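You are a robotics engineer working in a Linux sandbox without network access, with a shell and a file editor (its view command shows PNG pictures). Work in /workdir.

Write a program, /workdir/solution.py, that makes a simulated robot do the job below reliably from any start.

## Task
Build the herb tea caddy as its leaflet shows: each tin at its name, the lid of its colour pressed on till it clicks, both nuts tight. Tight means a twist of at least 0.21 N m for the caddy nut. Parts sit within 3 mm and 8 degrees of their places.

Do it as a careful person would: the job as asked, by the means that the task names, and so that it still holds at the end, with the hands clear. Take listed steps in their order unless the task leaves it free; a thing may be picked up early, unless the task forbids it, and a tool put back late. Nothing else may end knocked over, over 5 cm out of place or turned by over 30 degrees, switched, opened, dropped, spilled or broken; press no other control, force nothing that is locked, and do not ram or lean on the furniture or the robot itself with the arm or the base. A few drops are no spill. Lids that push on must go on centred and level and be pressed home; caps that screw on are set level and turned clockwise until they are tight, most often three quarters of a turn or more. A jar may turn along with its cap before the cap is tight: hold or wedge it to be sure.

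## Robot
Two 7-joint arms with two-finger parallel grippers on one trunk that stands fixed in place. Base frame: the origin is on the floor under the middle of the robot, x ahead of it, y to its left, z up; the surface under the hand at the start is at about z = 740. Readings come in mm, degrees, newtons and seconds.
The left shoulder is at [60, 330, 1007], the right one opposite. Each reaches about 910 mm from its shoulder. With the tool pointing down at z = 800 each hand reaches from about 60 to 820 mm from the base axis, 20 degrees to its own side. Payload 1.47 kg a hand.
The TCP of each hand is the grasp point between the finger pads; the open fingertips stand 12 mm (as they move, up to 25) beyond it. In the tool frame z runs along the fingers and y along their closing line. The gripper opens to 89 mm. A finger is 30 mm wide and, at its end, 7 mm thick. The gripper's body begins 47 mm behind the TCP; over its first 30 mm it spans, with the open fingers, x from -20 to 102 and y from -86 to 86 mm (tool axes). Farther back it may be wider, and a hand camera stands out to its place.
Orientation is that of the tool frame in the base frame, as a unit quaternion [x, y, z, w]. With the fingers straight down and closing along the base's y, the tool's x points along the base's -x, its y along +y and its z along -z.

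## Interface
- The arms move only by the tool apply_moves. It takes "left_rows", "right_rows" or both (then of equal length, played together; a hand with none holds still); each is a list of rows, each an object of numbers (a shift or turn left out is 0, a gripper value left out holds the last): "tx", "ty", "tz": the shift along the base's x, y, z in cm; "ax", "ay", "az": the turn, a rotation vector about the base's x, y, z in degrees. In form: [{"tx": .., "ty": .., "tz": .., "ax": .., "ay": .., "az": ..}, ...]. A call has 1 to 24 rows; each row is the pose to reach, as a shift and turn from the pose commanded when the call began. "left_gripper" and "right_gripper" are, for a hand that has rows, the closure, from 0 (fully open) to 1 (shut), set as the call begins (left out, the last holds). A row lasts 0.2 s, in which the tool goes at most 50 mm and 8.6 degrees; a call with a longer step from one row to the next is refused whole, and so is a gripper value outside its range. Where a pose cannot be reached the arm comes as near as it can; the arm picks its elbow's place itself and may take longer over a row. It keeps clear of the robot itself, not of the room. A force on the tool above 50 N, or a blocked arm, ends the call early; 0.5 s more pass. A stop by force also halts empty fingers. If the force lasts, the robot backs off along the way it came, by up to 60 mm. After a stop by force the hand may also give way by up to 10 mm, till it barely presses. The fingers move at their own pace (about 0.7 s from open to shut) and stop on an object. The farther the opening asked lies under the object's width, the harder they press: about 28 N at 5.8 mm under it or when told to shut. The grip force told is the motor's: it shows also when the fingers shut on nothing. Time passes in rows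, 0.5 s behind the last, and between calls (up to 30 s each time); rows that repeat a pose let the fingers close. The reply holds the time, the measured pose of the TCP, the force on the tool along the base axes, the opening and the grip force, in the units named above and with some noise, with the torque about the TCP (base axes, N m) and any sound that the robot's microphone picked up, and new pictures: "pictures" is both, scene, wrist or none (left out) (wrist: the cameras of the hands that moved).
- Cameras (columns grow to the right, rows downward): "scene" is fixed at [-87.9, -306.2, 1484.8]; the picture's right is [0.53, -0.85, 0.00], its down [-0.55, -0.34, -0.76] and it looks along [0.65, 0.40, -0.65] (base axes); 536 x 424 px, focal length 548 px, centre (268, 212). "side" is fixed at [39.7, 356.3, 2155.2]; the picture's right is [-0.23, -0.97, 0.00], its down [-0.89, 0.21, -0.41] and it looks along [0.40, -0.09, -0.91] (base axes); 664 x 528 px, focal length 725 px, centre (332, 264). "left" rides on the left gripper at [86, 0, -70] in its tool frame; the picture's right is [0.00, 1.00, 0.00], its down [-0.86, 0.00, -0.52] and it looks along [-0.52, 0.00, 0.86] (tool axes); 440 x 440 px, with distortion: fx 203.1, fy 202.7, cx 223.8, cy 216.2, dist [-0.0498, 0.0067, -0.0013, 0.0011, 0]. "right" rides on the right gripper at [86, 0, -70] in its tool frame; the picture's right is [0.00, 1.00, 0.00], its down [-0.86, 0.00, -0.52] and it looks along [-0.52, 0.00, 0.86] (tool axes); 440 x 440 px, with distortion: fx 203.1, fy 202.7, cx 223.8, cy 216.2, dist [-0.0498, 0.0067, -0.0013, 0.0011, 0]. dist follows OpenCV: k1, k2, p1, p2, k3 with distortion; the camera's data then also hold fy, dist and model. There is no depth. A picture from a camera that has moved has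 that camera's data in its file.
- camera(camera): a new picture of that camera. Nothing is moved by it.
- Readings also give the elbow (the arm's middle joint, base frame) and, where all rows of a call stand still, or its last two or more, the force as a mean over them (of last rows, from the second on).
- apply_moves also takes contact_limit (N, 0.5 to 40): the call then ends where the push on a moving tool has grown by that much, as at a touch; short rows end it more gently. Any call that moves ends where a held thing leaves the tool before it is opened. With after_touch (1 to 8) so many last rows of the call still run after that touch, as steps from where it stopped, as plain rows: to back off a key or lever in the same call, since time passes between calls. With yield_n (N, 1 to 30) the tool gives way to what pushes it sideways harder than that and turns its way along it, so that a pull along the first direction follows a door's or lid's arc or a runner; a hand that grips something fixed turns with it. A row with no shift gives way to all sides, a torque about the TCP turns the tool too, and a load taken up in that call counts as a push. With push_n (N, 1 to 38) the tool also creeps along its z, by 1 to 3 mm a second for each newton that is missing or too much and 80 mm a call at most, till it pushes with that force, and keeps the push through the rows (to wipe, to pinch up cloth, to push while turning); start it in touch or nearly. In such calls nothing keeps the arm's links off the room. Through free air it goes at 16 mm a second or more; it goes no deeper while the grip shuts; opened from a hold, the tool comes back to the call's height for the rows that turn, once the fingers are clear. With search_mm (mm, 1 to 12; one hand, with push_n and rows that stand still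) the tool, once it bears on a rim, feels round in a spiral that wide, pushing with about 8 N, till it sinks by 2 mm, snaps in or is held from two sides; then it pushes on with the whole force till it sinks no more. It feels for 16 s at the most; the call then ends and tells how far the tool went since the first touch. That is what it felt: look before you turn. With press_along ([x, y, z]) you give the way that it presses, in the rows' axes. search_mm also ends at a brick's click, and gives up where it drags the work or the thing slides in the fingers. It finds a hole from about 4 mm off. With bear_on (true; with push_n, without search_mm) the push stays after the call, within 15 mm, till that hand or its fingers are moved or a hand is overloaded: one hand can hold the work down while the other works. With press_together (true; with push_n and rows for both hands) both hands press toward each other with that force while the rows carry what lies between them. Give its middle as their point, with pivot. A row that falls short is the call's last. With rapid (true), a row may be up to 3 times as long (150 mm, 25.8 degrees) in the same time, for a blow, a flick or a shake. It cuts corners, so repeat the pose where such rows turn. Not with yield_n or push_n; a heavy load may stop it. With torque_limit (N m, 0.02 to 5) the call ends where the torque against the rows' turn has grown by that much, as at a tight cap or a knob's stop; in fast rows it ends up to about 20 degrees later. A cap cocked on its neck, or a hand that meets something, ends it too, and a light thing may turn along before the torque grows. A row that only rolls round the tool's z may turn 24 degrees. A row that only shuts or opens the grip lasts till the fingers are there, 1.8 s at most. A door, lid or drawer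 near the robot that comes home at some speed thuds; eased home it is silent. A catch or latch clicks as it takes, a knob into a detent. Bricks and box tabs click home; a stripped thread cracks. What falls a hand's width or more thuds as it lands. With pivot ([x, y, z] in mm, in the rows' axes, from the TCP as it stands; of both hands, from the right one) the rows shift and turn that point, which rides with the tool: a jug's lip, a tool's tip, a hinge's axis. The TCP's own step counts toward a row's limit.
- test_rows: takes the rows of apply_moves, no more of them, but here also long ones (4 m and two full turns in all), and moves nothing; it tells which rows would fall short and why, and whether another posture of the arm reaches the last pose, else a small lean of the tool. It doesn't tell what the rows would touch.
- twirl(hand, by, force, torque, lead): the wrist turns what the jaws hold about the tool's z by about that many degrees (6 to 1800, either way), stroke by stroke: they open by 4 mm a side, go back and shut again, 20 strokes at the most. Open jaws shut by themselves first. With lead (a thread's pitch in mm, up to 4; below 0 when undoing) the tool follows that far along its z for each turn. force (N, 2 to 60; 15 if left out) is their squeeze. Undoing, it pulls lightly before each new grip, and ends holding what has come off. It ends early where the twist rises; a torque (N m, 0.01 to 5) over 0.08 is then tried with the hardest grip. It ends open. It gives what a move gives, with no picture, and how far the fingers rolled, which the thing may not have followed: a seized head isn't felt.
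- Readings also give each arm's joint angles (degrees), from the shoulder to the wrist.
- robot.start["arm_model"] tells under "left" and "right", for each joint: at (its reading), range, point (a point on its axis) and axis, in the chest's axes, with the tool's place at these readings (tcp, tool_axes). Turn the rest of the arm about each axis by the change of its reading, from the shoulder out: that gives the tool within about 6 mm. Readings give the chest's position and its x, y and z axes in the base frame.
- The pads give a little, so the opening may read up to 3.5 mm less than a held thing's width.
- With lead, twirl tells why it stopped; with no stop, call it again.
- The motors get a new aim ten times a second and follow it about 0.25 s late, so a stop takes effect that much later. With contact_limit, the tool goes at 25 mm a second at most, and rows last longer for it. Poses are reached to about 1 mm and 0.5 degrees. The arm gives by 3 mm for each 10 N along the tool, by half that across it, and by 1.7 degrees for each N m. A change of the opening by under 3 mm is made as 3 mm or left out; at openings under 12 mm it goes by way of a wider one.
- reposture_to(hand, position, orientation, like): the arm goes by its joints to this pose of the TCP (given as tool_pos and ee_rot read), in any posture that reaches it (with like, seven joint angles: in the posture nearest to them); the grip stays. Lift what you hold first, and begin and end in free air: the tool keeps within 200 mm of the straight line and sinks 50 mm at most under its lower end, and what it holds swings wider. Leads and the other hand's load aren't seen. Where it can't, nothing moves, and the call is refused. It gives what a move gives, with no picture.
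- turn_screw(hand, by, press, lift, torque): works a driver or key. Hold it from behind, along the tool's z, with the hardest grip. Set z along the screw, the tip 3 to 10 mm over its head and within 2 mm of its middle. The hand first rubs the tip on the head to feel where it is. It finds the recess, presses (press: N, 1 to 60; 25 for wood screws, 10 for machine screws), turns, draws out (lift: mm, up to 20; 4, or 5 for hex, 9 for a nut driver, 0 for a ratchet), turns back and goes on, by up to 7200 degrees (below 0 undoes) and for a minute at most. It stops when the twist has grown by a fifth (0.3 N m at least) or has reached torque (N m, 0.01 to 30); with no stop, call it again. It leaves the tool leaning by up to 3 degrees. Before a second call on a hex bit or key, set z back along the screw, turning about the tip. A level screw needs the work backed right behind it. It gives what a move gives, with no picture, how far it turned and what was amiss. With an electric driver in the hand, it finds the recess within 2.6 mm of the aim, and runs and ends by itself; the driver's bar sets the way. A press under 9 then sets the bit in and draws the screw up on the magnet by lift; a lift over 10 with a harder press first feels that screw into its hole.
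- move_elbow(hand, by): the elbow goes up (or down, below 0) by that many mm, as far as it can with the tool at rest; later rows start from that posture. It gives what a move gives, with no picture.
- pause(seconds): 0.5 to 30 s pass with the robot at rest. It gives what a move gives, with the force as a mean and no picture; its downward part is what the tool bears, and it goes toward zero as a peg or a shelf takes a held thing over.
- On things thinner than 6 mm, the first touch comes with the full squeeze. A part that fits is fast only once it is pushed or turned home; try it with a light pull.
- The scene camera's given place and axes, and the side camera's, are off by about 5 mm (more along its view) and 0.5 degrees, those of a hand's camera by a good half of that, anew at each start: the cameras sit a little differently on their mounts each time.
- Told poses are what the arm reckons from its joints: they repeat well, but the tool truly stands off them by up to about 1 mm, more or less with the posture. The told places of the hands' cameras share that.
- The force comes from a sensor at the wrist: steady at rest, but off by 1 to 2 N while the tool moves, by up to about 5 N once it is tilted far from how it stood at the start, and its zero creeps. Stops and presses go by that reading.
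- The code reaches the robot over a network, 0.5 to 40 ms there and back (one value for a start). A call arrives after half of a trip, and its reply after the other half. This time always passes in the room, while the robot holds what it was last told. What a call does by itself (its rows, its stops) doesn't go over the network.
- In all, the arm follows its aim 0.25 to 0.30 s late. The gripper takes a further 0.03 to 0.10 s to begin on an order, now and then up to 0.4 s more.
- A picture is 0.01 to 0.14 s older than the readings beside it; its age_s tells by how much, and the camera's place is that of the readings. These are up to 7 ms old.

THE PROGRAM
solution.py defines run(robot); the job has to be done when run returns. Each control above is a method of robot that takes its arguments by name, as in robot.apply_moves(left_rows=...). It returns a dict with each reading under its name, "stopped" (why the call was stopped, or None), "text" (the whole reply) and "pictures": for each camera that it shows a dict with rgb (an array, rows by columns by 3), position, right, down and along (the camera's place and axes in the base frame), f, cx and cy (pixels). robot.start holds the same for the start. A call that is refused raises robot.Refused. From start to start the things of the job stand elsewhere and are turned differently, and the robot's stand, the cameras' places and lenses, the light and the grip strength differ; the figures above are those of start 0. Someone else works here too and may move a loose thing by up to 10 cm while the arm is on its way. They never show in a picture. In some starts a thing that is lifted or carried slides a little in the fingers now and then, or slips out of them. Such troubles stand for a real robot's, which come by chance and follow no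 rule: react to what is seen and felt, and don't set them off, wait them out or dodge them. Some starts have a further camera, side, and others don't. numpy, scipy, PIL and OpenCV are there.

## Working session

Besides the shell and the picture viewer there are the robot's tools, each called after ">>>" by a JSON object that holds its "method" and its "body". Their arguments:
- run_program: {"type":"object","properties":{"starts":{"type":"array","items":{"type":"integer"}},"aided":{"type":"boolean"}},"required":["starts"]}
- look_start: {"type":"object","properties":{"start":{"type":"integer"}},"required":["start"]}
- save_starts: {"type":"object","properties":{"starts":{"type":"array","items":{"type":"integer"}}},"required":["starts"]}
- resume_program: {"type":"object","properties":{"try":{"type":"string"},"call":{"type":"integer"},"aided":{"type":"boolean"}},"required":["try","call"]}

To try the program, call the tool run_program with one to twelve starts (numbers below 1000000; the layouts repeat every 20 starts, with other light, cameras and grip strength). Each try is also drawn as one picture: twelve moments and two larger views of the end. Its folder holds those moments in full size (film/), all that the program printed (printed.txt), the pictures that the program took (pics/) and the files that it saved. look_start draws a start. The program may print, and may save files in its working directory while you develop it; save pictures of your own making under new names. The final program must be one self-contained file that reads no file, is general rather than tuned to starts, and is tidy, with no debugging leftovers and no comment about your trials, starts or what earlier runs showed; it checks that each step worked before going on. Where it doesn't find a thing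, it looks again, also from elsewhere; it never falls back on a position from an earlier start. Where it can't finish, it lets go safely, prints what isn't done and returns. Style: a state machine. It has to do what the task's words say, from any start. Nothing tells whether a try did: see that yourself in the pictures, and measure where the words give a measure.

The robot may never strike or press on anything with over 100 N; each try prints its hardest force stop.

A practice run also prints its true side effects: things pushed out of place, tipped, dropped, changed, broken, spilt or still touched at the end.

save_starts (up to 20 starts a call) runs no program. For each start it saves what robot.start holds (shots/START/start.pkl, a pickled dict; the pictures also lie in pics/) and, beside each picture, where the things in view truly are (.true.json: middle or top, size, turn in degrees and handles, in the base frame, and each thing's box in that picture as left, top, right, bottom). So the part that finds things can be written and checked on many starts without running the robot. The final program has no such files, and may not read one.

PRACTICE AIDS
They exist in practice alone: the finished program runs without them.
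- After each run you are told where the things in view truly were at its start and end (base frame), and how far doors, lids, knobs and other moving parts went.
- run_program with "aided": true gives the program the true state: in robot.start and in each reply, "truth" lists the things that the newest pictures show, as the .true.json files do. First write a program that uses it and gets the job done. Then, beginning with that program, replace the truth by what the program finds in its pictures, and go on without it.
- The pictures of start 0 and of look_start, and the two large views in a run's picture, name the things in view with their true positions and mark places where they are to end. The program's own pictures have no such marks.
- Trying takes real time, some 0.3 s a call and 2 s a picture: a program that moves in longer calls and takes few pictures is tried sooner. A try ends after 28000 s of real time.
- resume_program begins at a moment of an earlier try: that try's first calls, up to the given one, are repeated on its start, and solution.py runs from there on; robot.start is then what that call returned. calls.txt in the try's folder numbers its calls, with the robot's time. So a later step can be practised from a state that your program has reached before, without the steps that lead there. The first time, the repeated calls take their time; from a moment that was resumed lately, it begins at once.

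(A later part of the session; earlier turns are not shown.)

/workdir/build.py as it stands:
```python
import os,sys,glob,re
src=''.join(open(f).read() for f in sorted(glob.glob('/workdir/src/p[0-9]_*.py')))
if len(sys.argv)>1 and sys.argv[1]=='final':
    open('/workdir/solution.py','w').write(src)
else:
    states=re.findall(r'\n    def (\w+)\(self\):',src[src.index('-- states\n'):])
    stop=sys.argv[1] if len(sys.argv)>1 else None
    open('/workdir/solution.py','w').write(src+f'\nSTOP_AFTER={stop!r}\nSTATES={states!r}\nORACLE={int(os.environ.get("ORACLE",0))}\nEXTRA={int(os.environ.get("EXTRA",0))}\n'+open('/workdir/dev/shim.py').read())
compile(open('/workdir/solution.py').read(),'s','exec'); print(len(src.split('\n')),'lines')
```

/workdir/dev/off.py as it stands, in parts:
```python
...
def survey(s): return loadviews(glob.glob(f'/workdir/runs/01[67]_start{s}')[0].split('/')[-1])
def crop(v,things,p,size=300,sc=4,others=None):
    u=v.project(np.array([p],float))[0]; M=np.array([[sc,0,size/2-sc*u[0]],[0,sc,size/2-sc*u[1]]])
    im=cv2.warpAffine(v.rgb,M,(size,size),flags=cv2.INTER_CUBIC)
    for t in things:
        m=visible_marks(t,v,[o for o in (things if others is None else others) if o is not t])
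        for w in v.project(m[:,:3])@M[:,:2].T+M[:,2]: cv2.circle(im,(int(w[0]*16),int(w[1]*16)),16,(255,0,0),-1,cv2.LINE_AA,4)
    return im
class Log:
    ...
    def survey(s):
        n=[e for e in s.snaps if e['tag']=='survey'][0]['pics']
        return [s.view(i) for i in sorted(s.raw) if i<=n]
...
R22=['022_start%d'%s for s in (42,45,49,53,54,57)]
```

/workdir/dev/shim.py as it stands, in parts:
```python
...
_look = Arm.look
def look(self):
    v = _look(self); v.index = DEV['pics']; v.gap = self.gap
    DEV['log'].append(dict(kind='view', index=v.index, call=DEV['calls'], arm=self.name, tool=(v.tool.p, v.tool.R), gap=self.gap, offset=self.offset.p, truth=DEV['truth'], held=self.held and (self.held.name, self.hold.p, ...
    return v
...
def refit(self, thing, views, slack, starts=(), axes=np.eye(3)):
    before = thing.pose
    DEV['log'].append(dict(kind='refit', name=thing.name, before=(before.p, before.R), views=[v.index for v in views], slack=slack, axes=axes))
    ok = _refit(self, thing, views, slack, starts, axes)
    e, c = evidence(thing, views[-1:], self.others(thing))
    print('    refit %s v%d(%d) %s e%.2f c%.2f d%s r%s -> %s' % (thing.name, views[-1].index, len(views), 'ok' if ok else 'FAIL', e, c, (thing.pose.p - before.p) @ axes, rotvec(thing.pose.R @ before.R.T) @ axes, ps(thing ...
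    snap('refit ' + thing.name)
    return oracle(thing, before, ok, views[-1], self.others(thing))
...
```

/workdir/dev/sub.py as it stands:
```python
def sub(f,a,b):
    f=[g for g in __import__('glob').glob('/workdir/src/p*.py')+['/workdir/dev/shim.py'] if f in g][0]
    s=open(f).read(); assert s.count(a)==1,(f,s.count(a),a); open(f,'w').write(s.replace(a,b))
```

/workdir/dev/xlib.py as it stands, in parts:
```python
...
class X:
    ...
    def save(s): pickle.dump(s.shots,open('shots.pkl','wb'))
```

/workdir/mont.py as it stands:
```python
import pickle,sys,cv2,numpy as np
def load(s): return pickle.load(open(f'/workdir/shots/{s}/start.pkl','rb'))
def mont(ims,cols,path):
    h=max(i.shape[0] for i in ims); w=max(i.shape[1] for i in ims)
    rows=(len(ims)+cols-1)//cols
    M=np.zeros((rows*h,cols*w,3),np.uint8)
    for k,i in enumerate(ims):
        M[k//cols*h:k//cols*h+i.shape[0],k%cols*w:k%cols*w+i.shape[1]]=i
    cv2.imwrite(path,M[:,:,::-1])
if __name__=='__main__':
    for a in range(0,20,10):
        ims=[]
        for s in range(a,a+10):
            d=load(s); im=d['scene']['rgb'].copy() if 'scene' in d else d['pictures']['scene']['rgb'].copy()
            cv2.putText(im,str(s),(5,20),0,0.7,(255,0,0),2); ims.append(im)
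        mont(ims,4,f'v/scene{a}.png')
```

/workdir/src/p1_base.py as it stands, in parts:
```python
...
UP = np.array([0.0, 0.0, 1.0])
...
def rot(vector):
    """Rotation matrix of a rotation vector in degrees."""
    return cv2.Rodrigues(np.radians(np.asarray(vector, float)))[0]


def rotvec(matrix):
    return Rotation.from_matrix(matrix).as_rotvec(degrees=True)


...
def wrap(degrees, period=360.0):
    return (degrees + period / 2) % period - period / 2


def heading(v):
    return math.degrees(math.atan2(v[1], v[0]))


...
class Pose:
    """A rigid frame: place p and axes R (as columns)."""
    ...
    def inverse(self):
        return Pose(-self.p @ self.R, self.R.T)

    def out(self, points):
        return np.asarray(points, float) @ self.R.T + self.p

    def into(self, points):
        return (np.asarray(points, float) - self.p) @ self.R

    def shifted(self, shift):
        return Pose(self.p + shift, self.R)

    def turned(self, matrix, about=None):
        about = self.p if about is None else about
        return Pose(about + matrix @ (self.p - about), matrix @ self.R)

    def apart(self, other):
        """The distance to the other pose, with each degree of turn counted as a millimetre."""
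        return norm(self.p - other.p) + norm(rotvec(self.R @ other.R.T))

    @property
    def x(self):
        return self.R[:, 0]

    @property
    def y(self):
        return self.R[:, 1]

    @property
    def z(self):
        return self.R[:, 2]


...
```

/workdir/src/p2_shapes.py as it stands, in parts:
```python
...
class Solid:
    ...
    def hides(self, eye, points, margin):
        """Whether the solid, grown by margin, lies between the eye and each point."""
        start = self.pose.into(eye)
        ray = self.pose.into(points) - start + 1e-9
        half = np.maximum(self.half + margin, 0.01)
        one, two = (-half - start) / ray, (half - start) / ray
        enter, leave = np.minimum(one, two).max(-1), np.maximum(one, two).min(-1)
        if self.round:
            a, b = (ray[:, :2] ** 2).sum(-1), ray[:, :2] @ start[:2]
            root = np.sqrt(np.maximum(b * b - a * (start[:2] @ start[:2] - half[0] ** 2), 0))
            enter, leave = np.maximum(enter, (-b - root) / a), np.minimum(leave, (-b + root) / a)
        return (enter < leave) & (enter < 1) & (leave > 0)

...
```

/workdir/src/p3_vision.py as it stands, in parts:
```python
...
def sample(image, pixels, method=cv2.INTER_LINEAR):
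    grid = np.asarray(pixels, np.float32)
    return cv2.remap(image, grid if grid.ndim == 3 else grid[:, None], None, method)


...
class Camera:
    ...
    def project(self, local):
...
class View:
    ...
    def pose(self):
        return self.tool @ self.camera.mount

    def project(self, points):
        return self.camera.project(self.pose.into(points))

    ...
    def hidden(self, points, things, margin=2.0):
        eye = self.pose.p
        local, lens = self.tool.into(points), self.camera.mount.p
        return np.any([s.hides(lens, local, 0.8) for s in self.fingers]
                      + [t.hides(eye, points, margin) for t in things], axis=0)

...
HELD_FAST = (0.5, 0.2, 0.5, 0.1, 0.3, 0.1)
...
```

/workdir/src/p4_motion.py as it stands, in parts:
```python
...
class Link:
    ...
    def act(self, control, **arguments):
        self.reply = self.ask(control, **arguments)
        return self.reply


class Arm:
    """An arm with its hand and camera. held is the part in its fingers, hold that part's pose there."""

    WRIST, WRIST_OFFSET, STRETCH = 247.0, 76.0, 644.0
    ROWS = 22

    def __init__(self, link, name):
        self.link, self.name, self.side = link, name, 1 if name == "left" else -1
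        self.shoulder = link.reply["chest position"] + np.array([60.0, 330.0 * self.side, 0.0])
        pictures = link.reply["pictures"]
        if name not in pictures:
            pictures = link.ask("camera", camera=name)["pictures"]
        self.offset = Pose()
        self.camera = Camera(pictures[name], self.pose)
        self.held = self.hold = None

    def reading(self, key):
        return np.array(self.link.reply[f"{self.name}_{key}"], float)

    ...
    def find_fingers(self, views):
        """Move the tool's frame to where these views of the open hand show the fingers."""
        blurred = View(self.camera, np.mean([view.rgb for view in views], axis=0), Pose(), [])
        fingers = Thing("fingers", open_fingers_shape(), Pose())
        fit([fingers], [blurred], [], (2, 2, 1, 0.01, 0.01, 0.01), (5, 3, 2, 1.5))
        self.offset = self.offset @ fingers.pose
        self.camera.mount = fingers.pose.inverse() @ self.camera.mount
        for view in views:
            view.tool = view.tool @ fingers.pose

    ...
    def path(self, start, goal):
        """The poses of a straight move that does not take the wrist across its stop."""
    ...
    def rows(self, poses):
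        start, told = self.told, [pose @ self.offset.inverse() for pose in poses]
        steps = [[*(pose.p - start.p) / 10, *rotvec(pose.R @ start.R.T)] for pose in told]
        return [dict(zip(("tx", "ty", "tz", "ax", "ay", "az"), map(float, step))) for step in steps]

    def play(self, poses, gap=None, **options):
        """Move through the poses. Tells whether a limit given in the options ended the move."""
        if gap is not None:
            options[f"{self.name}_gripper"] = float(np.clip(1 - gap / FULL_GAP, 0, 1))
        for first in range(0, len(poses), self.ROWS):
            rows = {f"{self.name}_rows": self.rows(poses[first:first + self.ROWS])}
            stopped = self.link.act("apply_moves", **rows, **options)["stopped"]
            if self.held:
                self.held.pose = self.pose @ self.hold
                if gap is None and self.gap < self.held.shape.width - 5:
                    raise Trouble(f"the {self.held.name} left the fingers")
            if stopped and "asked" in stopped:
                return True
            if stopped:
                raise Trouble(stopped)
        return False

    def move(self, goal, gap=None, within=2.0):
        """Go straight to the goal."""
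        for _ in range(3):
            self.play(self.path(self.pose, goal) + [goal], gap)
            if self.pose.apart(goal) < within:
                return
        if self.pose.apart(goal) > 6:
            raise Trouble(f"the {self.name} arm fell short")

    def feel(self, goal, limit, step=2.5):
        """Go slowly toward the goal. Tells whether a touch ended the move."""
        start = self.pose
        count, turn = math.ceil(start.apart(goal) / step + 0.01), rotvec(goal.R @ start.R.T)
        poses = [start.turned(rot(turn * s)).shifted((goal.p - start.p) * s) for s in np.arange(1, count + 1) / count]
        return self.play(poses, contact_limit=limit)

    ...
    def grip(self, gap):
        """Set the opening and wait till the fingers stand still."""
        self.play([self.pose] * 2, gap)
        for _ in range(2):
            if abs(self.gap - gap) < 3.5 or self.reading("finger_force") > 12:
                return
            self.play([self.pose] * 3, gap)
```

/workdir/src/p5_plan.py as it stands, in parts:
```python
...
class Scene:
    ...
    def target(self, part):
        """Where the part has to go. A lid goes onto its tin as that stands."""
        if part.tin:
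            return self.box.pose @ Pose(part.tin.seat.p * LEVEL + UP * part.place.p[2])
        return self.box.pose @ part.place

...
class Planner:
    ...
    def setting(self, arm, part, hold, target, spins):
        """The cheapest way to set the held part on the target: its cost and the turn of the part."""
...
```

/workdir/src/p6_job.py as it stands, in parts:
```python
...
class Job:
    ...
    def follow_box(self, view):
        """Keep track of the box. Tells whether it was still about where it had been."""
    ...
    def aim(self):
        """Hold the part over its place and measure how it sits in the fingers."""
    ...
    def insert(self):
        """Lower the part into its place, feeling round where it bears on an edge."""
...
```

```bash
cd /workdir && cat dev/ins.py; export OMP_NUM_THREADS=1 OPENBLAS_NUM_THREADS=1; python dev/ins.py divider 022_start42 022_start45 022_start49 022_start53 022_start54 022_start57 | cut -c1-330 | head -60; ./lg 022_start54 'AIM: long' 22
```

```text
# ins.py KIND RUN... : compact account of insertions, in the part's axes
import sys,re,glob,numpy as np
for run in sys.argv[2:]:
    T=open(glob.glob(f'/workdir/runs/{run}*')[0]+'/printed.txt').read()
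    B=re.split(r'\n(?=  [A-Z_]+: )',T)
    for a,b in zip(B,B[1:]):
        if not (b.startswith('  INSERT') and sys.argv[1] in b.split('\n')[0]): continue
        name=b.split(': ')[1].split('  (')[0]
        tr=re.findall(r'true (.*?) d\[(.*?)\] (?:tilt\S+\((\d+)\) )?yaw(\S+)',a); out=''
        C=re.findall(r'#\d+ l n\d+ (.*?)-> \[(\S+) (\S+) (\S+)\|(\S+)/(\S+)\] F\[(.*?)\] T(\S+)',b)
        yaw=np.radians(float(C[0][4])); R=np.array([[np.cos(yaw),np.sin(yaw)],[-np.sin(yaw),np.cos(yaw)]])
        pb=[t for t in tr if t[0]=='box']; pp=[t for t in tr if t[0]!='box' and t[0].split()[-1]==name.split()[-1]]
        if pb and pp:
            d=np.array(pp[-1][1].split(),float)-np.array(pb[-1][1].split(),float); out='err%s z%.1f t%s yaw%.1f'%(np.round(R@d[:2],1),d[2],pp[-1][2],float(pp[-1][3])-float(pb[-1][3]))
        z0=float(C[0][3]); s=''
        for c in C[1:]:
            F=np.array(eval('['+c[6]+']')); f=R@F[:2]
            s+=' %s%.1f'%('w' if 'push' in c[0] else '',float(c[3])-z0)+('(%.0f,%.0f,%.0f;%.2f)'%(*f,F[2],float(c[7])) if 'push' in c[0] else '')
        print(run[-2:],name[:12],re.findall(r'pic (\d+)',b)[0],out,s[:170],'FAIL' if 'TROUBLE' in b else '')
42 long divider 20 err[-0.7 -0.1] z-0.9 t0 yaw0.2  -11.9 w-11.8(-0,-0,1;0.03) -11.9 w-11.9(-1,2,2;0.18) -12.2 w-13.4(-3,1,3;-0.03) -13.4 w-15.2(0,3,4;0.01) -29.2 FAIL
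42 long divider 24 err[-0.9  0.6] z-1.7 t1 yaw-0.3  -11.8 w-17.7(0,4,1;-0.25) -25.4 w-31.9(-0,6,2;0.06) -42.8 w-50.0(-2,5,6;0.33) -50.0 
42 first cross  30 err[-0.2 -0.6] z-0.3 t0 yaw0.1  -12.2 w-16.8(-2,3,1;0.06) -27.1 w-32.4(-2,5,1;0.00) -33.9 w-45.3(-1,2,-0;0.03) -49.1 
42 second cross 36 err[-1.   0.3] z-1.4 t0 yaw0.1  -11.6 w-12.0(-3,0,3;-0.07) -12.4 w-12.8(-2,2,3;-0.04) -12.7 w-12.5(-4,1,2;-0.01) -13.1 w-12.1(-1,-1,3;-0.02) -13.5 FAIL
42 second cross 37 err[-0.7 -0. ] z-1.5 t1 yaw0.0  -15.8 w-15.3(-4,2,3;0.02) -16.2 w-18.0(1,4,2;0.07) -18.2 w-18.7(2,4,2;0.09) -18.8 w-21.0(1,3,2;0.06) -21.3 FAIL
45 long divider 18 err[-0.  -0.1] z-1.2 t1 yaw0.0  -11.2 w-25.3(-1,0,0;0.02) -30.5 w-38.4(-5,-0,2;-0.08) -44.1 w-48.5(-5,1,4;-0.09) -48.6 
45 first cross  24 err[-0.5 -0.6] z-0.3 t0 yaw-0.3  -12.1 w-20.9(-2,2,1;0.06) -40.8 w-43.6(-3,7,4;-0.01) -45.3 
45 second cross 30 err[0.9 0.1] z-1.2 t0 yaw0.0  -13.3 w-23.6(-0,4,1;0.11) -28.7 w-33.7(-1,5,2;0.00) -44.9 
49 long divider 20 err[-0.2  0. ] z-0.6 t0 yaw0.3  -12.5 w-17.5(4,2,2;-0.01) -21.8 w-27.6(5,3,3;-0.07) -35.3 w-48.5(1,1,3;0.10) -48.6 
49 first cross  26 err[-0.8  0.6] z-2.0 t0 yaw-0.2  -49.1 
49 second cross 32 err[-1.2  0.5] z-1.3 t0 yaw0.4  -12.7 w-26.8(1,-0,-0;0.02) -48.4 
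53 long divider 20 err[ 0.4 -0.7] z-1.1 t0 yaw0.1  -14.4 w-24.8(3,-2,1;0.03) -34.8 w-45.0(2,-4,1;0.08) -50.0 
53 first cross  26 err[ 0.1 -0.1] z-0.9 t1 yaw0.0  -25.1 w-36.1(4,0,1;0.04) -47.8 
53 second cross 32 err[0.6 0.2] z-1.0 t1 yaw-0.1  -12.0 w-23.5(3,0,1;0.03) -32.4 w-43.1(4,-0,1;0.03) -49.0 
54 long divider 18 err[0.7 0.5] z0.4 t0 yaw0.0  -9.5 w-11.1(1,-3,2;0.00) -12.2 w-12.4(3,-4,2;0.11) -12.6 w-12.5(4,-4,0;0.15) -12.5 w-12.7(3,-4,1;0.21) -12.6 FAIL
54 long divider 19 err[ 0.5 -0.6] z1.2 t2 yaw0.5  -8.3 w-8.8(0,-3,2;0.23) -10.3 w-9.8(1,-3,2;0.25) -9.9 w-9.7(1,-3,2;0.22) -9.8 w-10.0(3,-3,3;0.27) -10.1 FAIL
54 long divider 20 err[ 1.3 -0.7] z0.0 t0 yaw-0.0  -10.7 w-11.2(2,-1,0;0.07) -11.2 w-11.2(3,-2,1;0.17) -10.8 w-10.3(2,-2,3;0.12) -10.2 w-20.2(0,-4,1;-0.10) -33.4 FAIL
54 long divider 21 err[0.1 0.6] z-0.2 t1 yaw0.2  -11.6 w-11.8(1,-5,3;0.17) -11.7 w-11.3(-0,-3,2;0.18) -11.2 w-11.2(1,-2,1;0.13) -11.1 w-17.9(-1,-4,1;0.01) -24.2 FAIL
54 long divider 22 err[0.2 0.2] z-0.8 t1 yaw-0.0  -12.1 w-11.3(1,-3,3;0.13) -11.3 w-11.7(0,-3,2;0.10) -11.5 w-11.8(0,-3,2;0.11) -11.8 w-11.7(-1,-3,1;-0.19) -11.3 FAIL
54 first cross  27 err[-2.  -2.2] z-1.3 t0 yaw0.1  -10.5 w-11.3(-2,-2,3;0.05) -11.2 w-10.8(-2,1,5;0.01) -10.8 w-19.1(-4,-2,1;0.03) -25.0 w-30.6(-3,-3,2;0.03) -47.9 
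54 second cross 33 err[-2.4  0.8] z30.8 t22 yaw-0.7  -0.2 w-0.3(-2,-1,5;-0.02) -0.5 w-0.5(-3,-0,4;0.03) -0.5 w-0.6(-2,1,3;0.00) -0.8 w-0.8(-2,0,4;-0.06) -0.9 FAIL
54 second cross 34 err[-1.4  2.3] z29.6 t20 yaw-0.7  0.0 w-0.2(-3,1,4;0.03) -0.3 w-0.3(-1,-1,3;-0.03) -0.4 w-0.4(-3,-1,4;-0.03) -0.3 w-0.5(-3,-0,4;-0.07) -0.5 FAIL
54 second cross 35 err[-0.4  0.2] z29.6 t19 yaw-1.2  -0.9 w-0.6(-1,-1,2;0.04) -0.9 w-0.8(-2,-1,4;-0.06) -1.0 w-0.6(0,-0,3;-0.02) -0.9 w-0.3(-3,2,6;0.03) -0.4 FAIL
54 second cross 36 err[-1.5  1.5] z30.1 t21 yaw-1.5  -2.8 w-2.9(6,1,3;-0.01) -2.9 w-3.7(0,-0,4;0.03) -3.6 w-3.8(2,1,4;-0.03) -3.5 w-3.9(3,-0,3;-0.02) -3.6 FAIL
54 second cross 37 err[-0.5  1.1] z27.0 t18 yaw-1.0  -2.5 w-3.4(-1,0,4;-0.03) -3.4 w-3.3(2,-0,2;0.01) -3.3 w-3.5(3,-0,2;-0.03) -3.5 w-3.6(1,-0,3;0.01) -3.4 FAIL
57 long divider 18 err[-0.1  0. ] z-0.6 t1 yaw0.1  -13.1 w-24.8(-0,-4,1;0.07) -28.6 w-44.0(-1,-5,-0;0.07) -48.5 
57 first cross  25 err[ 1.6 -2.3] z-0.8 t0 yaw-0.7  -11.2 w-11.4(1,0,3;-0.04) -13.3 w-13.9(-1,1,2;-0.06) -14.2 w-14.4(1,0,3;0.00) -16.3 w-18.5(1,-2,2;0.03) -29.0 FAIL
57 first cross  27 err[ 1.4 -1.4] z-0.2 t0 yaw-0.3  -9.7 w-10.3(1,-0,3;-0.01) -13.0 w-12.6(0,-1,2;-0.01) -12.6 w-13.3(-0,-2,3;0.04) -13.5 w-13.0(-0,-4,4;0.06) -13.3 FAIL
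57 first cross  28 err[ 1.8 -1.3] z-1.6 t3 yaw0.5  -13.3 w-14.3(1,-3,2;0.04) -15.0 w-15.1(-0,-5,3;0.05) -16.5 w-16.7(1,-7,3;0.18) -18.0 w-19.7(-1,-3,4;0.07) -27.6 FAIL
57 second cross 34 err[-0.2 -0.2] z-1.1 t1 yaw-0.1  -11.6 w-17.0(3,-1,1;0.04) -30.3 w-36.2(5,-3,2;0.13) -39.0 w-48.9(0,-2,3;0.20) -49.0 
AIM: long divider  (t 98)
#42 l n22  -> [525.3 276.5 887.1|-45.6/0.3] F[-0.2, -0.1, -0.2] T-0.01 g7.9/28 
#43 l n9  -> [520.2 205.7 855.5|-86.5/0.3] F[-0.2, -0.1, 0.0] T0.00 g7.9/28 
refit long divider v18(1) ok e0.58 c0.67 d[-0.3 -0.1  0. ] r[0.  0.1 0. ] -> [521.1 207.2 849.8|-86.6/0.4]
true long divider d[1.2 0.2 1.5] tilt0(0) yaw0.4 
refit box v18(1) ok e0.75 c0.88 d[-0.4  0.1  0. ] r[-0.  0.  0.] -> [518.7 206.9 790.1|93.4/0.0]
true box d[0.7 0.9 1.1] yaw0.4
INSERT: long divider  (t 106)
#45 l n4  -> [520.7 206.0 843.5|-87.0/0.3] F[0.0, -0.1, -0.2] T0.00 g7.9/27 
#46 l n21 {cl4} -> [520.2 206.2 834.0|-87.0/0.5] F[-0.8, 0.0, 1.1] T0.05 g7.9/28 row 7 TOUCH
#47 l n22 {'push_n': 3} -> [519.0 205.1 832.4|-86.4/1.1] F[-3.2, -0.7, 2.0] T0.00 g7.9/28 
#48 l n17 {cl4} -> [518.7 205.2 831.3|-86.4/0.9] F[-1.4, -2.4, -0.2] T0.09 g7.9/28 row 3 TOUCH
#49 l n22 {'push_n': 3} -> [519.4 205.0 831.1|-86.5/0.5] F[-4.3, -3.2, 1.6] T0.11 g7.9/28 
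#50 l n16 {cl4} -> [519.6 205.1 830.9|-86.4/0.8] F[-4.1, -1.5, 1.8] T0.05 g7.9/28 row 3 TOUCH
#51 l n22 {'push_n': 3} -> [519.6 205.7 831.0|-86.5/0.3] F[-4.3, -3.9, 0.4] T0.15 g7.9/28 
#52 l n16 {cl4} -> [519.6 205.7 831.0|-86.4/0.3] F[-2.5, -2.5, 0.7] T0.15 g7.9/28 row 2 TOUCH
#53 l n22 {'push_n': 3} -> [519.7 205.9 830.8|-86.7/0.3] F[-4.2, -2.9, 0.9] T0.21 g7.9/28 
#54 l n16 {cl4} -> [520.0 206.0 830.9|-86.5/0.1] F[-3.8, -1.2, 1.9] T0.12 g7.9/28 row 2 TOUCH
!!TROUBLE it does not go in
long divider: it does not go in
RECOVER: long divider  (t 133)
#55 l n3  -> [521.2 206.9 872.2|-87.0/0.6] F[0.0, -0.2, -0.2] T-0.01 g7.9/28 
```

```bash
cd /workdir && cp -r src /workdir/dev/src_022 && cat dev/sub.py && cat > /tmp/e.py <<'EOF'
import sys; sys.path.insert(0,'/workdir/dev')
from sub import sub
sub('p1','''    def apart(self, other):''','''    def toward(self, other, share):
        return self.turned(rot(rotvec(other.R @ self.R.T) * share)).shifted((other.p - self.p) * share)

    def apart(self, other):''')
sub('p4','''    """An arm with its hand and camera. held is the part in its fingers, hold that part's pose there."""
''','''    """An arm with its hand and camera.

    held is the part in its fingers and hold that part's pose there. aim is the commanded pose, from which
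    the rows of a move count, and rest the force that the wrist reads in free air.
    """
''')
sub('p4','''    ROWS = 22
''','''    ROWS = 22
    GIVE = np.array([0.15, 0.15, 0.3])
''')
sub('p4','''        self.held = self.hold = None

''','''        self.held = self.hold = None
        self.aim, self.rest = self.pose, self.reading("force")

''')
sub('p4','''    def look(self):''','''    @property
    def load(self):
        return self.reading("force") - self.rest

    def look(self):''')
sub('p4','''        self.offset = self.offset @ fingers.pose
''','''        self.offset, self.aim = self.offset @ fingers.pose, self.aim @ fingers.pose
''')
sub('p4','''        start, told = self.told, [pose @ self.offset.inverse() for pose in poses]
''','''        start, *told = (pose @ self.offset.inverse() for pose in (self.aim, *poses))
''')
sub('p4','''    def play(self, poses, gap=None, **options):''','''    def track_aim(self, expected):
        """Work out the commanded pose from where it should lie and from how the arm stands under its load."""
        felt = self.pose @ Pose(-self.GIVE * (self.load @ self.pose.R))
        self.aim = expected.toward(felt, 0.25 if expected.apart(felt) < 2.5 else 1.0)

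    def play(self, poses, gap=None, **options):''')
sub('p4','''            rows = {f"{self.name}_rows": self.rows(poses[first:first + self.ROWS])}
            stopped = self.link.act("apply_moves", **rows, **options)["stopped"]
''','''            way = [self.aim] + poses[first:first + self.ROWS]
            stopped = self.link.act("apply_moves", **{f"{self.name}_rows": self.rows(way[1:])}, **options)["stopped"]
            if stopped:
                passed = [a.toward(b, k / 8) for a, b in itertools.pairwise(way) for k in range(9)]
                self.aim = min(passed, key=self.pose.apart)
                self.aim = self.aim if self.aim.apart(self.pose) < 3 else self.pose
            elif "push_n" in options:
                self.track_aim(way[-1].shifted(UP * (self.pose.p[2] - way[-1].p[2] - self.GIVE[2] * self.load[2])))
            else:
                self.track_aim(way[-1])
''')
sub('p4','''            self.play(self.path(self.pose, goal) + [goal], gap)
''','''            self.play(self.path(self.aim, goal) + [goal], gap)
''')
sub('p4','''        start = self.pose
        count, turn = math.ceil(start.apart(goal) / step + 0.01), rotvec(goal.R @ start.R.T)
        poses = [start.turned(rot(turn * s)).shifted((goal.p - start.p) * s) for s in np.arange(1, count + 1) / count]
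        return self.play(poses, contact_limit=limit)
''','''        count = math.ceil(self.aim.apart(goal) / step + 0.01)
        return self.play([self.aim.toward(goal, (k + 1) / count) for k in range(count)], contact_limit=limit)
''')
sub('p4','''        self.play([self.pose] * 2, gap)''','''        self.play([self.aim] * 2, gap)''')
sub('p4','''            self.play([self.pose] * 3, gap)''','''            self.play([self.aim] * 3, gap)''')
EOF
python /tmp/e.py && cat > dev/x2.py <<'EOF'
def hover(job):
    arm, part, scene = job.arm, job.part, job.scene
    job.turn = job.planner.setting(arm, part, arm.hold, scene.target(part), part.handling.spins)[1]
    arm.move(job.goal().shifted(UP * 60)); arm.rest = arm.reading('force')
    view = arm.look(); scene.refit(part, [view], HELD_FAST, (), view.tool.R); arm.hold = view.tool.inverse() @ part.pose
    job.follow_box(view)
    return job.goal()
def exp(job):
    arm, part = job.arm, job.part
    goal = hover(job); goal = hover(job)
    T = goal @ arm.hold; half = part.shape.solids[0].half[0]
    def peck(end, along, across, depth=3.0):
        corner = T.out((end * half, 0, -36.5))
        P = T.turned(rot(T.y * end * 2.5), corner).shifted(T.x * end * along + T.y * across + UP * 37)
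        tool = P @ arm.hold.inverse()
        arm.play([arm.aim.shifted(UP * 4), tool.shifted(UP * 9), tool.shifted(UP * 5), tool.shifted(UP * 2.5)]); arm.rest = arm.reading('force'); t0 = arm.reading('wrist_torque')
        hit = arm.feel(tool.shifted(-UP * depth), 2, 1.5)
        c = T.into((arm.pose @ arm.hold).out((end * half, 0, -36.5)))
        print('PECK end%d along%.1f across%.1f -> hit %d at along %.2f across %.2f z %.2f F%s T%s' % (end, along, across, hit, end * c[0] - half, c[1], c[2] - 0.5, arm.load @ T.R, np.round((arm.reading('wrist_torque') - t0) @ T.R * 100)))
        return hit
    for end in (1, -1):
        ok = [a for a in np.arange(-1.5, 1.51, 0.3) if not peck(end, -1.8, a)]
        mid = np.mean(ok) if ok else 0
        for l in np.arange(-0.9, 1.9, 0.3): peck(end, l, mid)
        arm.move(goal.shifted(UP * 50)); hover(job)
EOF
python dev/res.py 022_start54 43 dev/x2.py
```

```text
def sub(f,a,b):
    f=[g for g in __import__('glob').glob('/workdir/src/p*.py')+['/workdir/dev/shim.py'] if f in g][0]
    s=open(f).read(); assert s.count(a)==1,(f,s.count(a),a); open(f,'w').write(s.replace(a,b))
1797 lines
```

>>> {"method": "resume_program", "body": {"try": "022_start54", "call": 43, "aided": true}}

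```text
start 54: the program ran to its end; ended at 218 s after 96 calls; force stops 0; side effects: caddy long is still touched; picture: runs/024_start54/film.png
truly, at the start (base frame, mm): herb caddy box middle [518.0, 206.0, 774.0], turned 93.0 degrees; long divider middle [540.0, 510.0, 767.0], turned -90.0 degrees; cross divider middle [620.0, 582.0, 767.0], turned -90.0 degrees; cross divider middle [620.0, 438.0, 767.0], turned -90.0 degrees; chamomile tin middle [860.0, -133.0, 770.0], turned 57.0 degrees; mint tin middle [780.0, -124.0, 770.0], turned -165.0 degrees; horchata tin middle [705.0, -18.0, 779.0], turned -90.0 degrees; aniseed tin middle [636.0, -275.0, 763.0], turned -180.0 degrees; guayusa tin middle [623.0, -100.0, 779.0], turned -90.0 degrees; verbena tin middle [623.0, -18.0, 779.0], turned -90.0 degrees; caddy handle middle [705.0, 510.0, 790.0], turned -90.0 degrees; yellow tin lid middle [491.0, -250.0, 752.0], turned -6.0 degrees; green tin lid middle [465.0, -100.0, 756.0], turned -90.0 degrees; pink tin lid middle [462.0, 3.0, 756.0], turned 175.0 degrees; blue tin lid middle [588.0, -170.0, 756.0], turned 174.0 degrees; purple tin lid middle [543.0, -100.0, 756.0], turned -90.0 degrees
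truly, at the end (base frame, mm): herb caddy box middle [518.0, 206.0, 774.0], turned 93.0 degrees; long divider middle [520.0, 207.0, 827.0], turned 94.0 degrees; cross divider middle [620.0, 582.0, 767.0], turned -90.0 degrees; cross divider middle [620.0, 438.0, 767.0], turned -90.0 degrees; chamomile tin middle [860.0, -133.0, 770.0], turned 57.0 degrees; mint tin middle [780.0, -124.0, 770.0], turned -165.0 degrees; horchata tin middle [705.0, -18.0, 779.0], turned -90.0 degrees; aniseed tin middle [636.0, -275.0, 763.0], turned -180.0 degrees; guayusa tin middle [623.0, -100.0, 779.0], turned -90.0 degrees; verbena tin middle [623.0, -18.0, 779.0], turned -90.0 degrees; caddy handle middle [705.0, 510.0, 790.0], turned -90.0 degrees; yellow tin lid middle [491.0, -250.0, 752.0], turned -6.0 degrees; green tin lid middle [465.0, -100.0, 756.0], turned -90.0 degrees; pink tin lid middle [462.0, 3.0, 756.0], turned 175.0 degrees; blue tin lid middle [588.0, -170.0, 756.0], turned 174.0 degrees; purple tin lid middle [543.0, -100.0, 756.0], turned -90.0 degrees
                                                                                                                                                                                                                                                                                                                                                                                                                                                                                                                                                                                                                                                                                                                                                                                                                                                                                                                                                                                                                                                                                                                                                                                                                                                                                                                                                                      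                                                                                                                                                                                                                                                                                                                                                                                                                                                                                                                                                                                                                                                                                                                                                                                                                                                                                                                                                                                                                                                        
SUMMARY calls 96 pics 6 clock 218 cpu 1 searches 0; skipped None; miss None; not done ['long divider', 'first cross divider', 'second cross divider']; troubles None
```

```bash
cd /workdir; grep -E 'PECK|refit|true' runs/024_start54/printed.txt | cut -c1-170
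```

```text
    refit long divider v3(1) ok e0.53 c0.74 d[-0.  -0.  -0.1] r[0.  0.1 0. ] -> [519.9 208.4 850.7|-86.8/0.1]
        true long divider d[ 0.9 -0.5  2.5] tilt0(0) yaw0.2 
    refit box v3(1) ok e0.78 c0.87 d[-0.5  0.1 -0. ] r[-0.   0.   0.1] -> [518.2 206.9 790.1|93.5/0.0]
        true box d[0.2 0.9 1.1] yaw0.5
    refit long divider v4(1) ok e0.54 c0.74 d[-0.2 -0.   0.1] r[0.  0.1 0. ] -> [519.8 208.2 850.7|-86.8/0.1]
        true long divider d[0.8 0.2 2.4] tilt0(0) yaw0.2 
    refit box v4(1) ok e0.78 c0.87 d[0.4 0.  0. ] r[-0.   0.  -0.1] -> [518.6 207.0 790.1|93.4/0.0]
        true box d[0.6 1.  1.1] yaw0.4
PECK end1 along-1.8 across-1.5 -> hit 0 at along -2.19 across -2.28 z -3.33 F[-0.1  0.2 -0.4] T[-2. -2. -0.]
PECK end1 along-1.8 across-1.2 -> hit 0 at along -1.68 across -2.21 z -2.73 F[-0.1 -0.1  0.1] T[ 2. -2.  1.]
PECK end1 along-1.8 across-0.9 -> hit 0 at along -2.47 across -0.53 z -3.46 F[ 0.1 -0.2  0.1] T[ 2.  1. -1.]
PECK end1 along-1.8 across-0.6 -> hit 0 at along -1.84 across -0.51 z -3.68 F[ 0.2 -0.2  0.1] T[ 3.  4. -1.]
PECK end1 along-1.8 across-0.3 -> hit 1 at along -1.97 across -0.60 z -2.22 F[ 0.1 -0.2  1.3] T[0. 8. 0.]
PECK end1 along-1.8 across0.0 -> hit 1 at along -1.54 across -0.03 z -2.32 F[ 0.7  0.2 -0.3] T[-6. 19.  1.]
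PECK end1 along-1.8 across0.3 -> hit 1 at along -2.04 across 0.00 z -2.22 F[-0.  -0.1  0.6] T[0. 5. 1.]
PECK end1 along-1.8 across0.6 -> hit 1 at along -1.94 across 0.56 z -2.19 F[-0.2  0.   0.7] T[-3.  7.  0.]
PECK end1 along-1.8 across0.9 -> hit 1 at along -1.65 across 1.51 z -2.11 F[ 0.6 -0.   0.7] T[-2. 10. -1.]
PECK end1 along-1.8 across1.2 -> hit 1 at along -2.40 across 1.69 z -2.34 F[ 0.2 -0.   1. ] T[3. 9. 0.]
PECK end1 along-1.8 across1.5 -> hit 1 at along -1.52 across 2.06 z 2.81 F[ 0.2 -0.1 -0.3] T[ 1.  1. -1.]
PECK end1 along-0.9 across-1.1 -> hit 1 at along -0.34 across -1.44 z 3.27 F[ 0.2  0.3 -0.1] T[-4. -7. -1.]
PECK end1 along-0.6 across-1.1 -> hit 1 at along -0.38 across -1.54 z 2.02 F[ 0.1 -0.1 -0.6] T[2. 5. 0.]
PECK end1 along-0.3 across-1.1 -> hit 1 at along 0.02 across -1.82 z 2.12 F[ 0.1 -0.3 -0.1] T[-0.  0. -3.]
PECK end1 along-0.0 across-1.1 -> hit 1 at along 0.29 across -1.79 z 2.24 F[-0.1 -0.2 -0.4] T[-1.  5. -1.]
PECK end1 along0.3 across-1.1 -> hit 1 at along 0.59 across -1.71 z 2.54 F[-0.1 -0.3  0.2] T[-5. -3. -3.]
PECK end1 along0.6 across-1.1 -> hit 1 at along 0.76 across -1.41 z 2.27 F[-0.5  0.1 -1.1] T[-1.  5.  0.]
PECK end1 along0.9 across-1.1 -> hit 1 at along 0.94 across -1.32 z 2.92 F[ 0.2 -0.   0.1] T[0. 5. 1.]
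PECK end1 along1.2 across-1.1 -> hit 1 at along 1.59 across -1.67 z 2.04 F[ 0.1 -0.6 -0. ] T[ 3. -2. -6.]
PECK end1 along1.5 across-1.1 -> hit 1 at along 1.89 across -1.79 z 2.34 F[ 0.1 -0.5  0.2] T[-2.  0. -4.]
PECK end1 along1.8 across-1.1 -> hit 1 at along 2.13 across -1.29 z 2.55 F[ 0.3 -0.2 -0.1] T[-4. -5. -4.]
    refit long divider v5(1) ok e0.55 c0.63 d[-0.7  0.1  0.1] r[ 0.  -0.1 -0. ] -> [520.8 207.9 850.8|-86.4/0.0]
        true long divider d[0.7 1.  6.5] tilt-1(1) yaw-0.4 MISS
    refit box v5(1) ok e0.76 c0.87 d[ 0.1 -0.2  0. ] r[-0.  0.  0.] -> [518.7 206.7 790.1|93.4/0.0]
        true box d[0.7 0.7 1.1] yaw0.4
PECK end-1 along-1.8 across-1.5 -> hit 0 at along -1.68 across -1.41 z -2.35 F[-0.4 -1.1 -0.1] T[-6.  4.  9.]
PECK end-1 along-1.8 across-1.2 -> hit 0 at along -2.07 across -1.35 z -2.86 F[-0.2 -0.4  0.4] T[-2.  0.  3.]
PECK end-1 along-1.8 across-0.9 -> hit 0 at along -1.57 across -1.22 z -2.76 F[ 0.3  0.1 -0.4] T[ 4.  1. -1.]
PECK end-1 along-1.8 across-0.6 -> hit 1 at along -0.79 across -1.07 z 3.68 F[ 0.1 -0.  -2.1] T[  5. -18.  -3.]
PECK end-1 along-1.8 across-0.3 -> hit 1 at along -0.80 across -0.37 z 4.34 F[ 0.1  1.6 -3.3] T[  9. -25. -13.]
PECK end-1 along-1.8 across0.0 -> hit 1 at along -1.77 across -0.17 z 4.15 F[ 0.2  1.3 -1.9] T[  3. -18. -12.]
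PECK end-1 along-1.8 across0.3 -> hit 1 at along -1.84 across -0.80 z 3.27 F[-0.5 -0.2 -1.1] T[ 1. -8.  1.]
PECK end-1 along-1.8 across0.6 -> hit 1 at along -2.95 across 1.27 z 4.31 F[-0.1  0.  -0.3] T[0. 2. 1.]
PECK end-1 along-1.8 across0.9 -> hit 1 at along -0.52 across 1.39 z 4.80 F[-0.7  0.1 -1.5] T[ -2. -12.  -1.]
PECK end-1 along-1.8 across1.2 -> hit 1 at along -0.92 across 1.30 z 4.61 F[-0.3  0.  -1.6] T[ -1. -18.  -0.]
PECK end-1 along-1.8 across1.5 -> hit 1 at along -1.77 across -0.46 z 3.25 F[-0.6  1.1 -2.2] T[  1. -15.  -9.]
PECK end-1 along-0.9 across-1.2 -> hit 0 at along -1.31 across -1.06 z -3.88 F[ 0.1 -0.1  0.1] T[-4.  0.  3.]
PECK end-1 along-0.6 across-1.2 -> hit 0 at along -1.20 across -1.25 z -3.78 F[0.1 0.1 0.1] T[-3.  2.  1.]
PECK end-1 along-0.3 across-1.2 -> hit 1 at along -0.75 across -1.57 z -0.67 F[ 0.2 -0.2 -1.2] T[ -2. -12.   2.]
PECK end-1 along-0.0 across-1.2 -> hit 1 at along -0.35 across -1.18 z 3.20 F[ 1.1 -0.6 -0.5] T[-5. -5.  4.]
PECK end-1 along0.3 across-1.2 -> hit 1 at along -0.45 across -1.40 z 3.13 F[ 1.4 -0.3 -0.2] T[-2. -5.  2.]
PECK end-1 along0.6 across-1.2 -> hit 1 at along 1.18 across -1.35 z 3.96 F[-0.1  0.  -2. ] T[ -2. -16.  -0.]
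PECK end-1 along0.9 across-1.2 -> hit 1 at along 1.43 across -1.00 z 3.69 F[-0.1 -0.1 -1.2] T[ -2. -16.  -0.]
PECK end-1 along1.2 across-1.2 -> hit 1 at along 1.49 across -2.38 z 3.51 F[-0.3 -0.5 -0.7] T[-0. -3.  3.]
PECK end-1 along1.5 across-1.2 -> hit 1 at along 1.54 across -1.54 z 3.32 F[ 0.   0.4 -0.3] T[ 2. -6. -4.]
PECK end-1 along1.8 across-1.2 -> hit 1 at along 1.63 across -1.34 z 3.32 F[0.  0.2 0.1] T[ 0.  2. -2.]
    refit long divider v6(1) ok e0.54 c0.62 d[-0.4  0.1  0.3] r[-0.  -0.1  0. ] -> [520.7 208.0 850.1|-86.5/0.1]
        true long divider d[0.8 1.  4.9] tilt-1(1) yaw-0.5 MISS
    refit box v6(1) ok e0.79 c0.88 d[ 0.2  0.2 -0. ] r[-0.  0. -0.] -> [518.9 206.9 790.1|93.4/0.0]
        true box d[0.9 0.9 1.1] yaw0.4
```

```bash
cd /workdir && export OMP_NUM_THREADS=1 OPENBLAS_NUM_THREADS=1; cat > /tmp/a.py <<'EOF'
import sys; sys.path.insert(0,'/workdir/dev')
from off import *
for r in R22:
    L=Log(r)
    for e in L.snaps:
        if e['tag']=='verify' and 'divider' in e['part']:
            T={n:Pose(p,R) for n,p,R in e['things']}
            s=T['box'].inverse()@T[e['part']]; print(r,e['part'],s.p,'%.1f'%wrap(heading(s.x),90),'box yaw %.0f'%heading(T['box'].x))
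L=Log('022_start54'); sc=L.scene(tag='survey'); ims=[]
for v in L.survey()[-3:]+[L.view(18)]:
    for p in ((88,0,0),(-88,0,0),(30,58,0),(-30,-58,0)):
        ims.append(crop(v,[sc.box],sc.box.pose.out(p),size=240,sc=7))
from PIL import Image
Image.fromarray(np.vstack([np.hstack(ims[i:i+4]) for i in range(0,16,4)])).save('/tmp/a.png')
EOF
python /tmp/a.py
```

```text
022_start42 long divider [ 0.7 -0.5  0. ] 0.0 box yaw 23
022_start42 first cross divider [29.9  0.5  0. ] -0.2 box yaw 23
022_start45 long divider [-1.4 -0.1 -0.1] 0.0 box yaw 153
022_start45 first cross divider [29.5  0.6 -0. ] 0.2 box yaw 153
022_start45 second cross divider [-30.4   1.2  -0. ] 0.1 box yaw 153
022_start49 long divider [ 1.2 -0.5 -0. ] 0.0 box yaw -23
022_start49 first cross divider [30.6 -0.7 -0. ] 0.0 box yaw -23
022_start49 second cross divider [-29.6   0.9  -0. ] 0.2 box yaw -23
022_start53 long divider [ 0.7  0.5 -0. ] -0.1 box yaw 13
022_start53 first cross divider [29.9 -1.  -0. ] -0.1 box yaw 13
022_start53 second cross divider [-29.6  -1.1  -0. ] -0.2 box yaw 13
022_start54 first cross divider [30.5  0.6  0. ] 0.1 box yaw 93
022_start57 long divider [-0.3 -0.  -0.1] 0.4 box yaw -124
022_start57 second cross divider [-30.5   0.7  -0. ] -0.1 box yaw -123
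```

View /tmp/a.png

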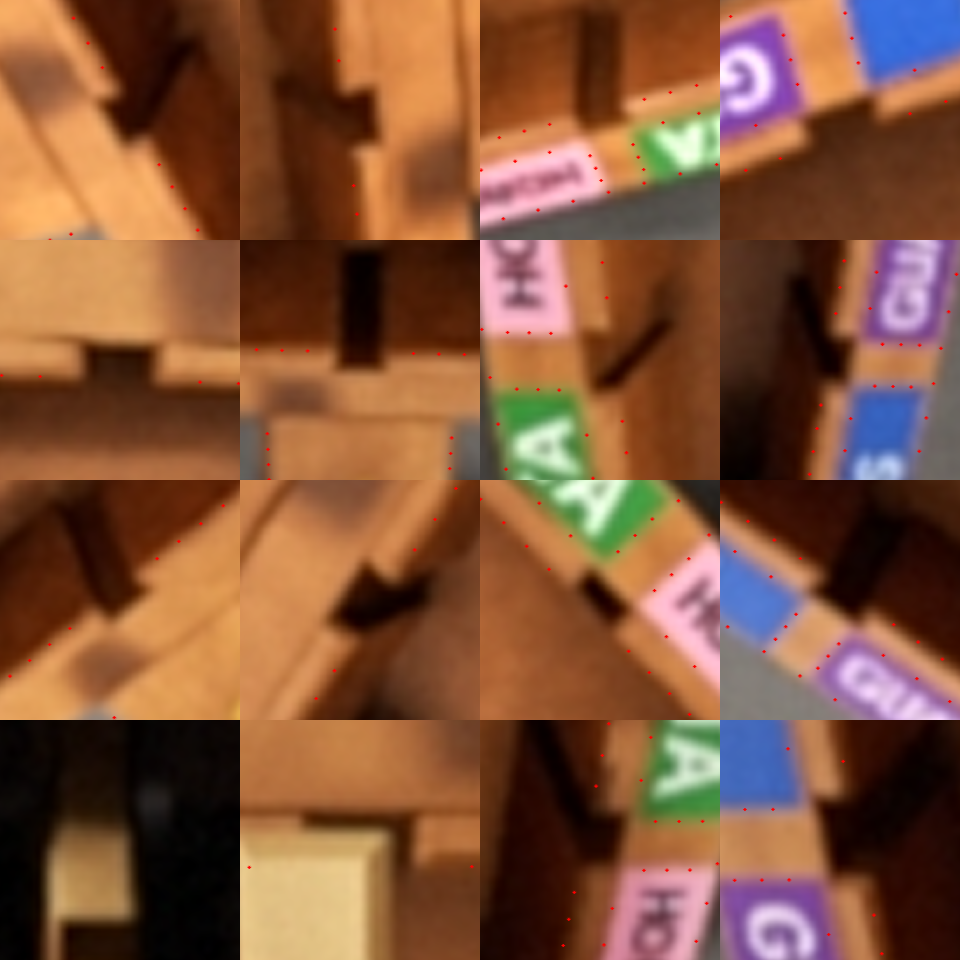

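```bash
cd /workdir && export OMP_NUM_THREADS=1 OPENBLAS_NUM_THREADS=1; cat > /tmp/a.py <<'EOF'
import sys; sys.path.insert(0,'/workdir/dev')
from off import *
from PIL import Image
rows=[]
for z in (0,-2,-4):
  ims=[]
  for r in ('022_start54','022_start49','022_start53','022_start45'):
    L=Log(r); sc=L.scene(tag='survey'); B=sc.box.pose
    for (c,u,w) in (((88,0),(1,0),(0,1)),):
        acc=[];
        for s in (1,-1):
          for v in L.survey()[-3:]:
            a,b=np.meshgrid(np.arange(-12,12,.1),np.arange(-12,12,.1),indexing='ij')
            P=np.stack([s*(c[0]+a*u[0]+b*w[0]),s*(c[1]+a*u[1]+b*w[1]),z+0*a],-1); W=B.out(P)
            U=v.project(W); 
            if U[...,1].max()<300 and U.min()>5 and U.max()<435 and not v.hidden(W[::20,::20].reshape(-1,3),[]).any(): acc.append(sample(v.rgb.astype(np.float32),U,cv2.INTER_CUBIC))
        im=np.clip(np.mean(acc,0),0,255).astype(np.uint8)
        for k in range(0,240,20): im[k,:6]=255; im[:6,k]=255
        im[:,120:121][::4]=(0,255,255); im[120:121,::4]=(0,255,255)
        ims.append(im)
  rows.append(np.hstack(ims))
Image.fromarray(np.vstack(rows)).save('/tmp/a.png')
EOF
python /tmp/a.py
```

```text
(no output)
```

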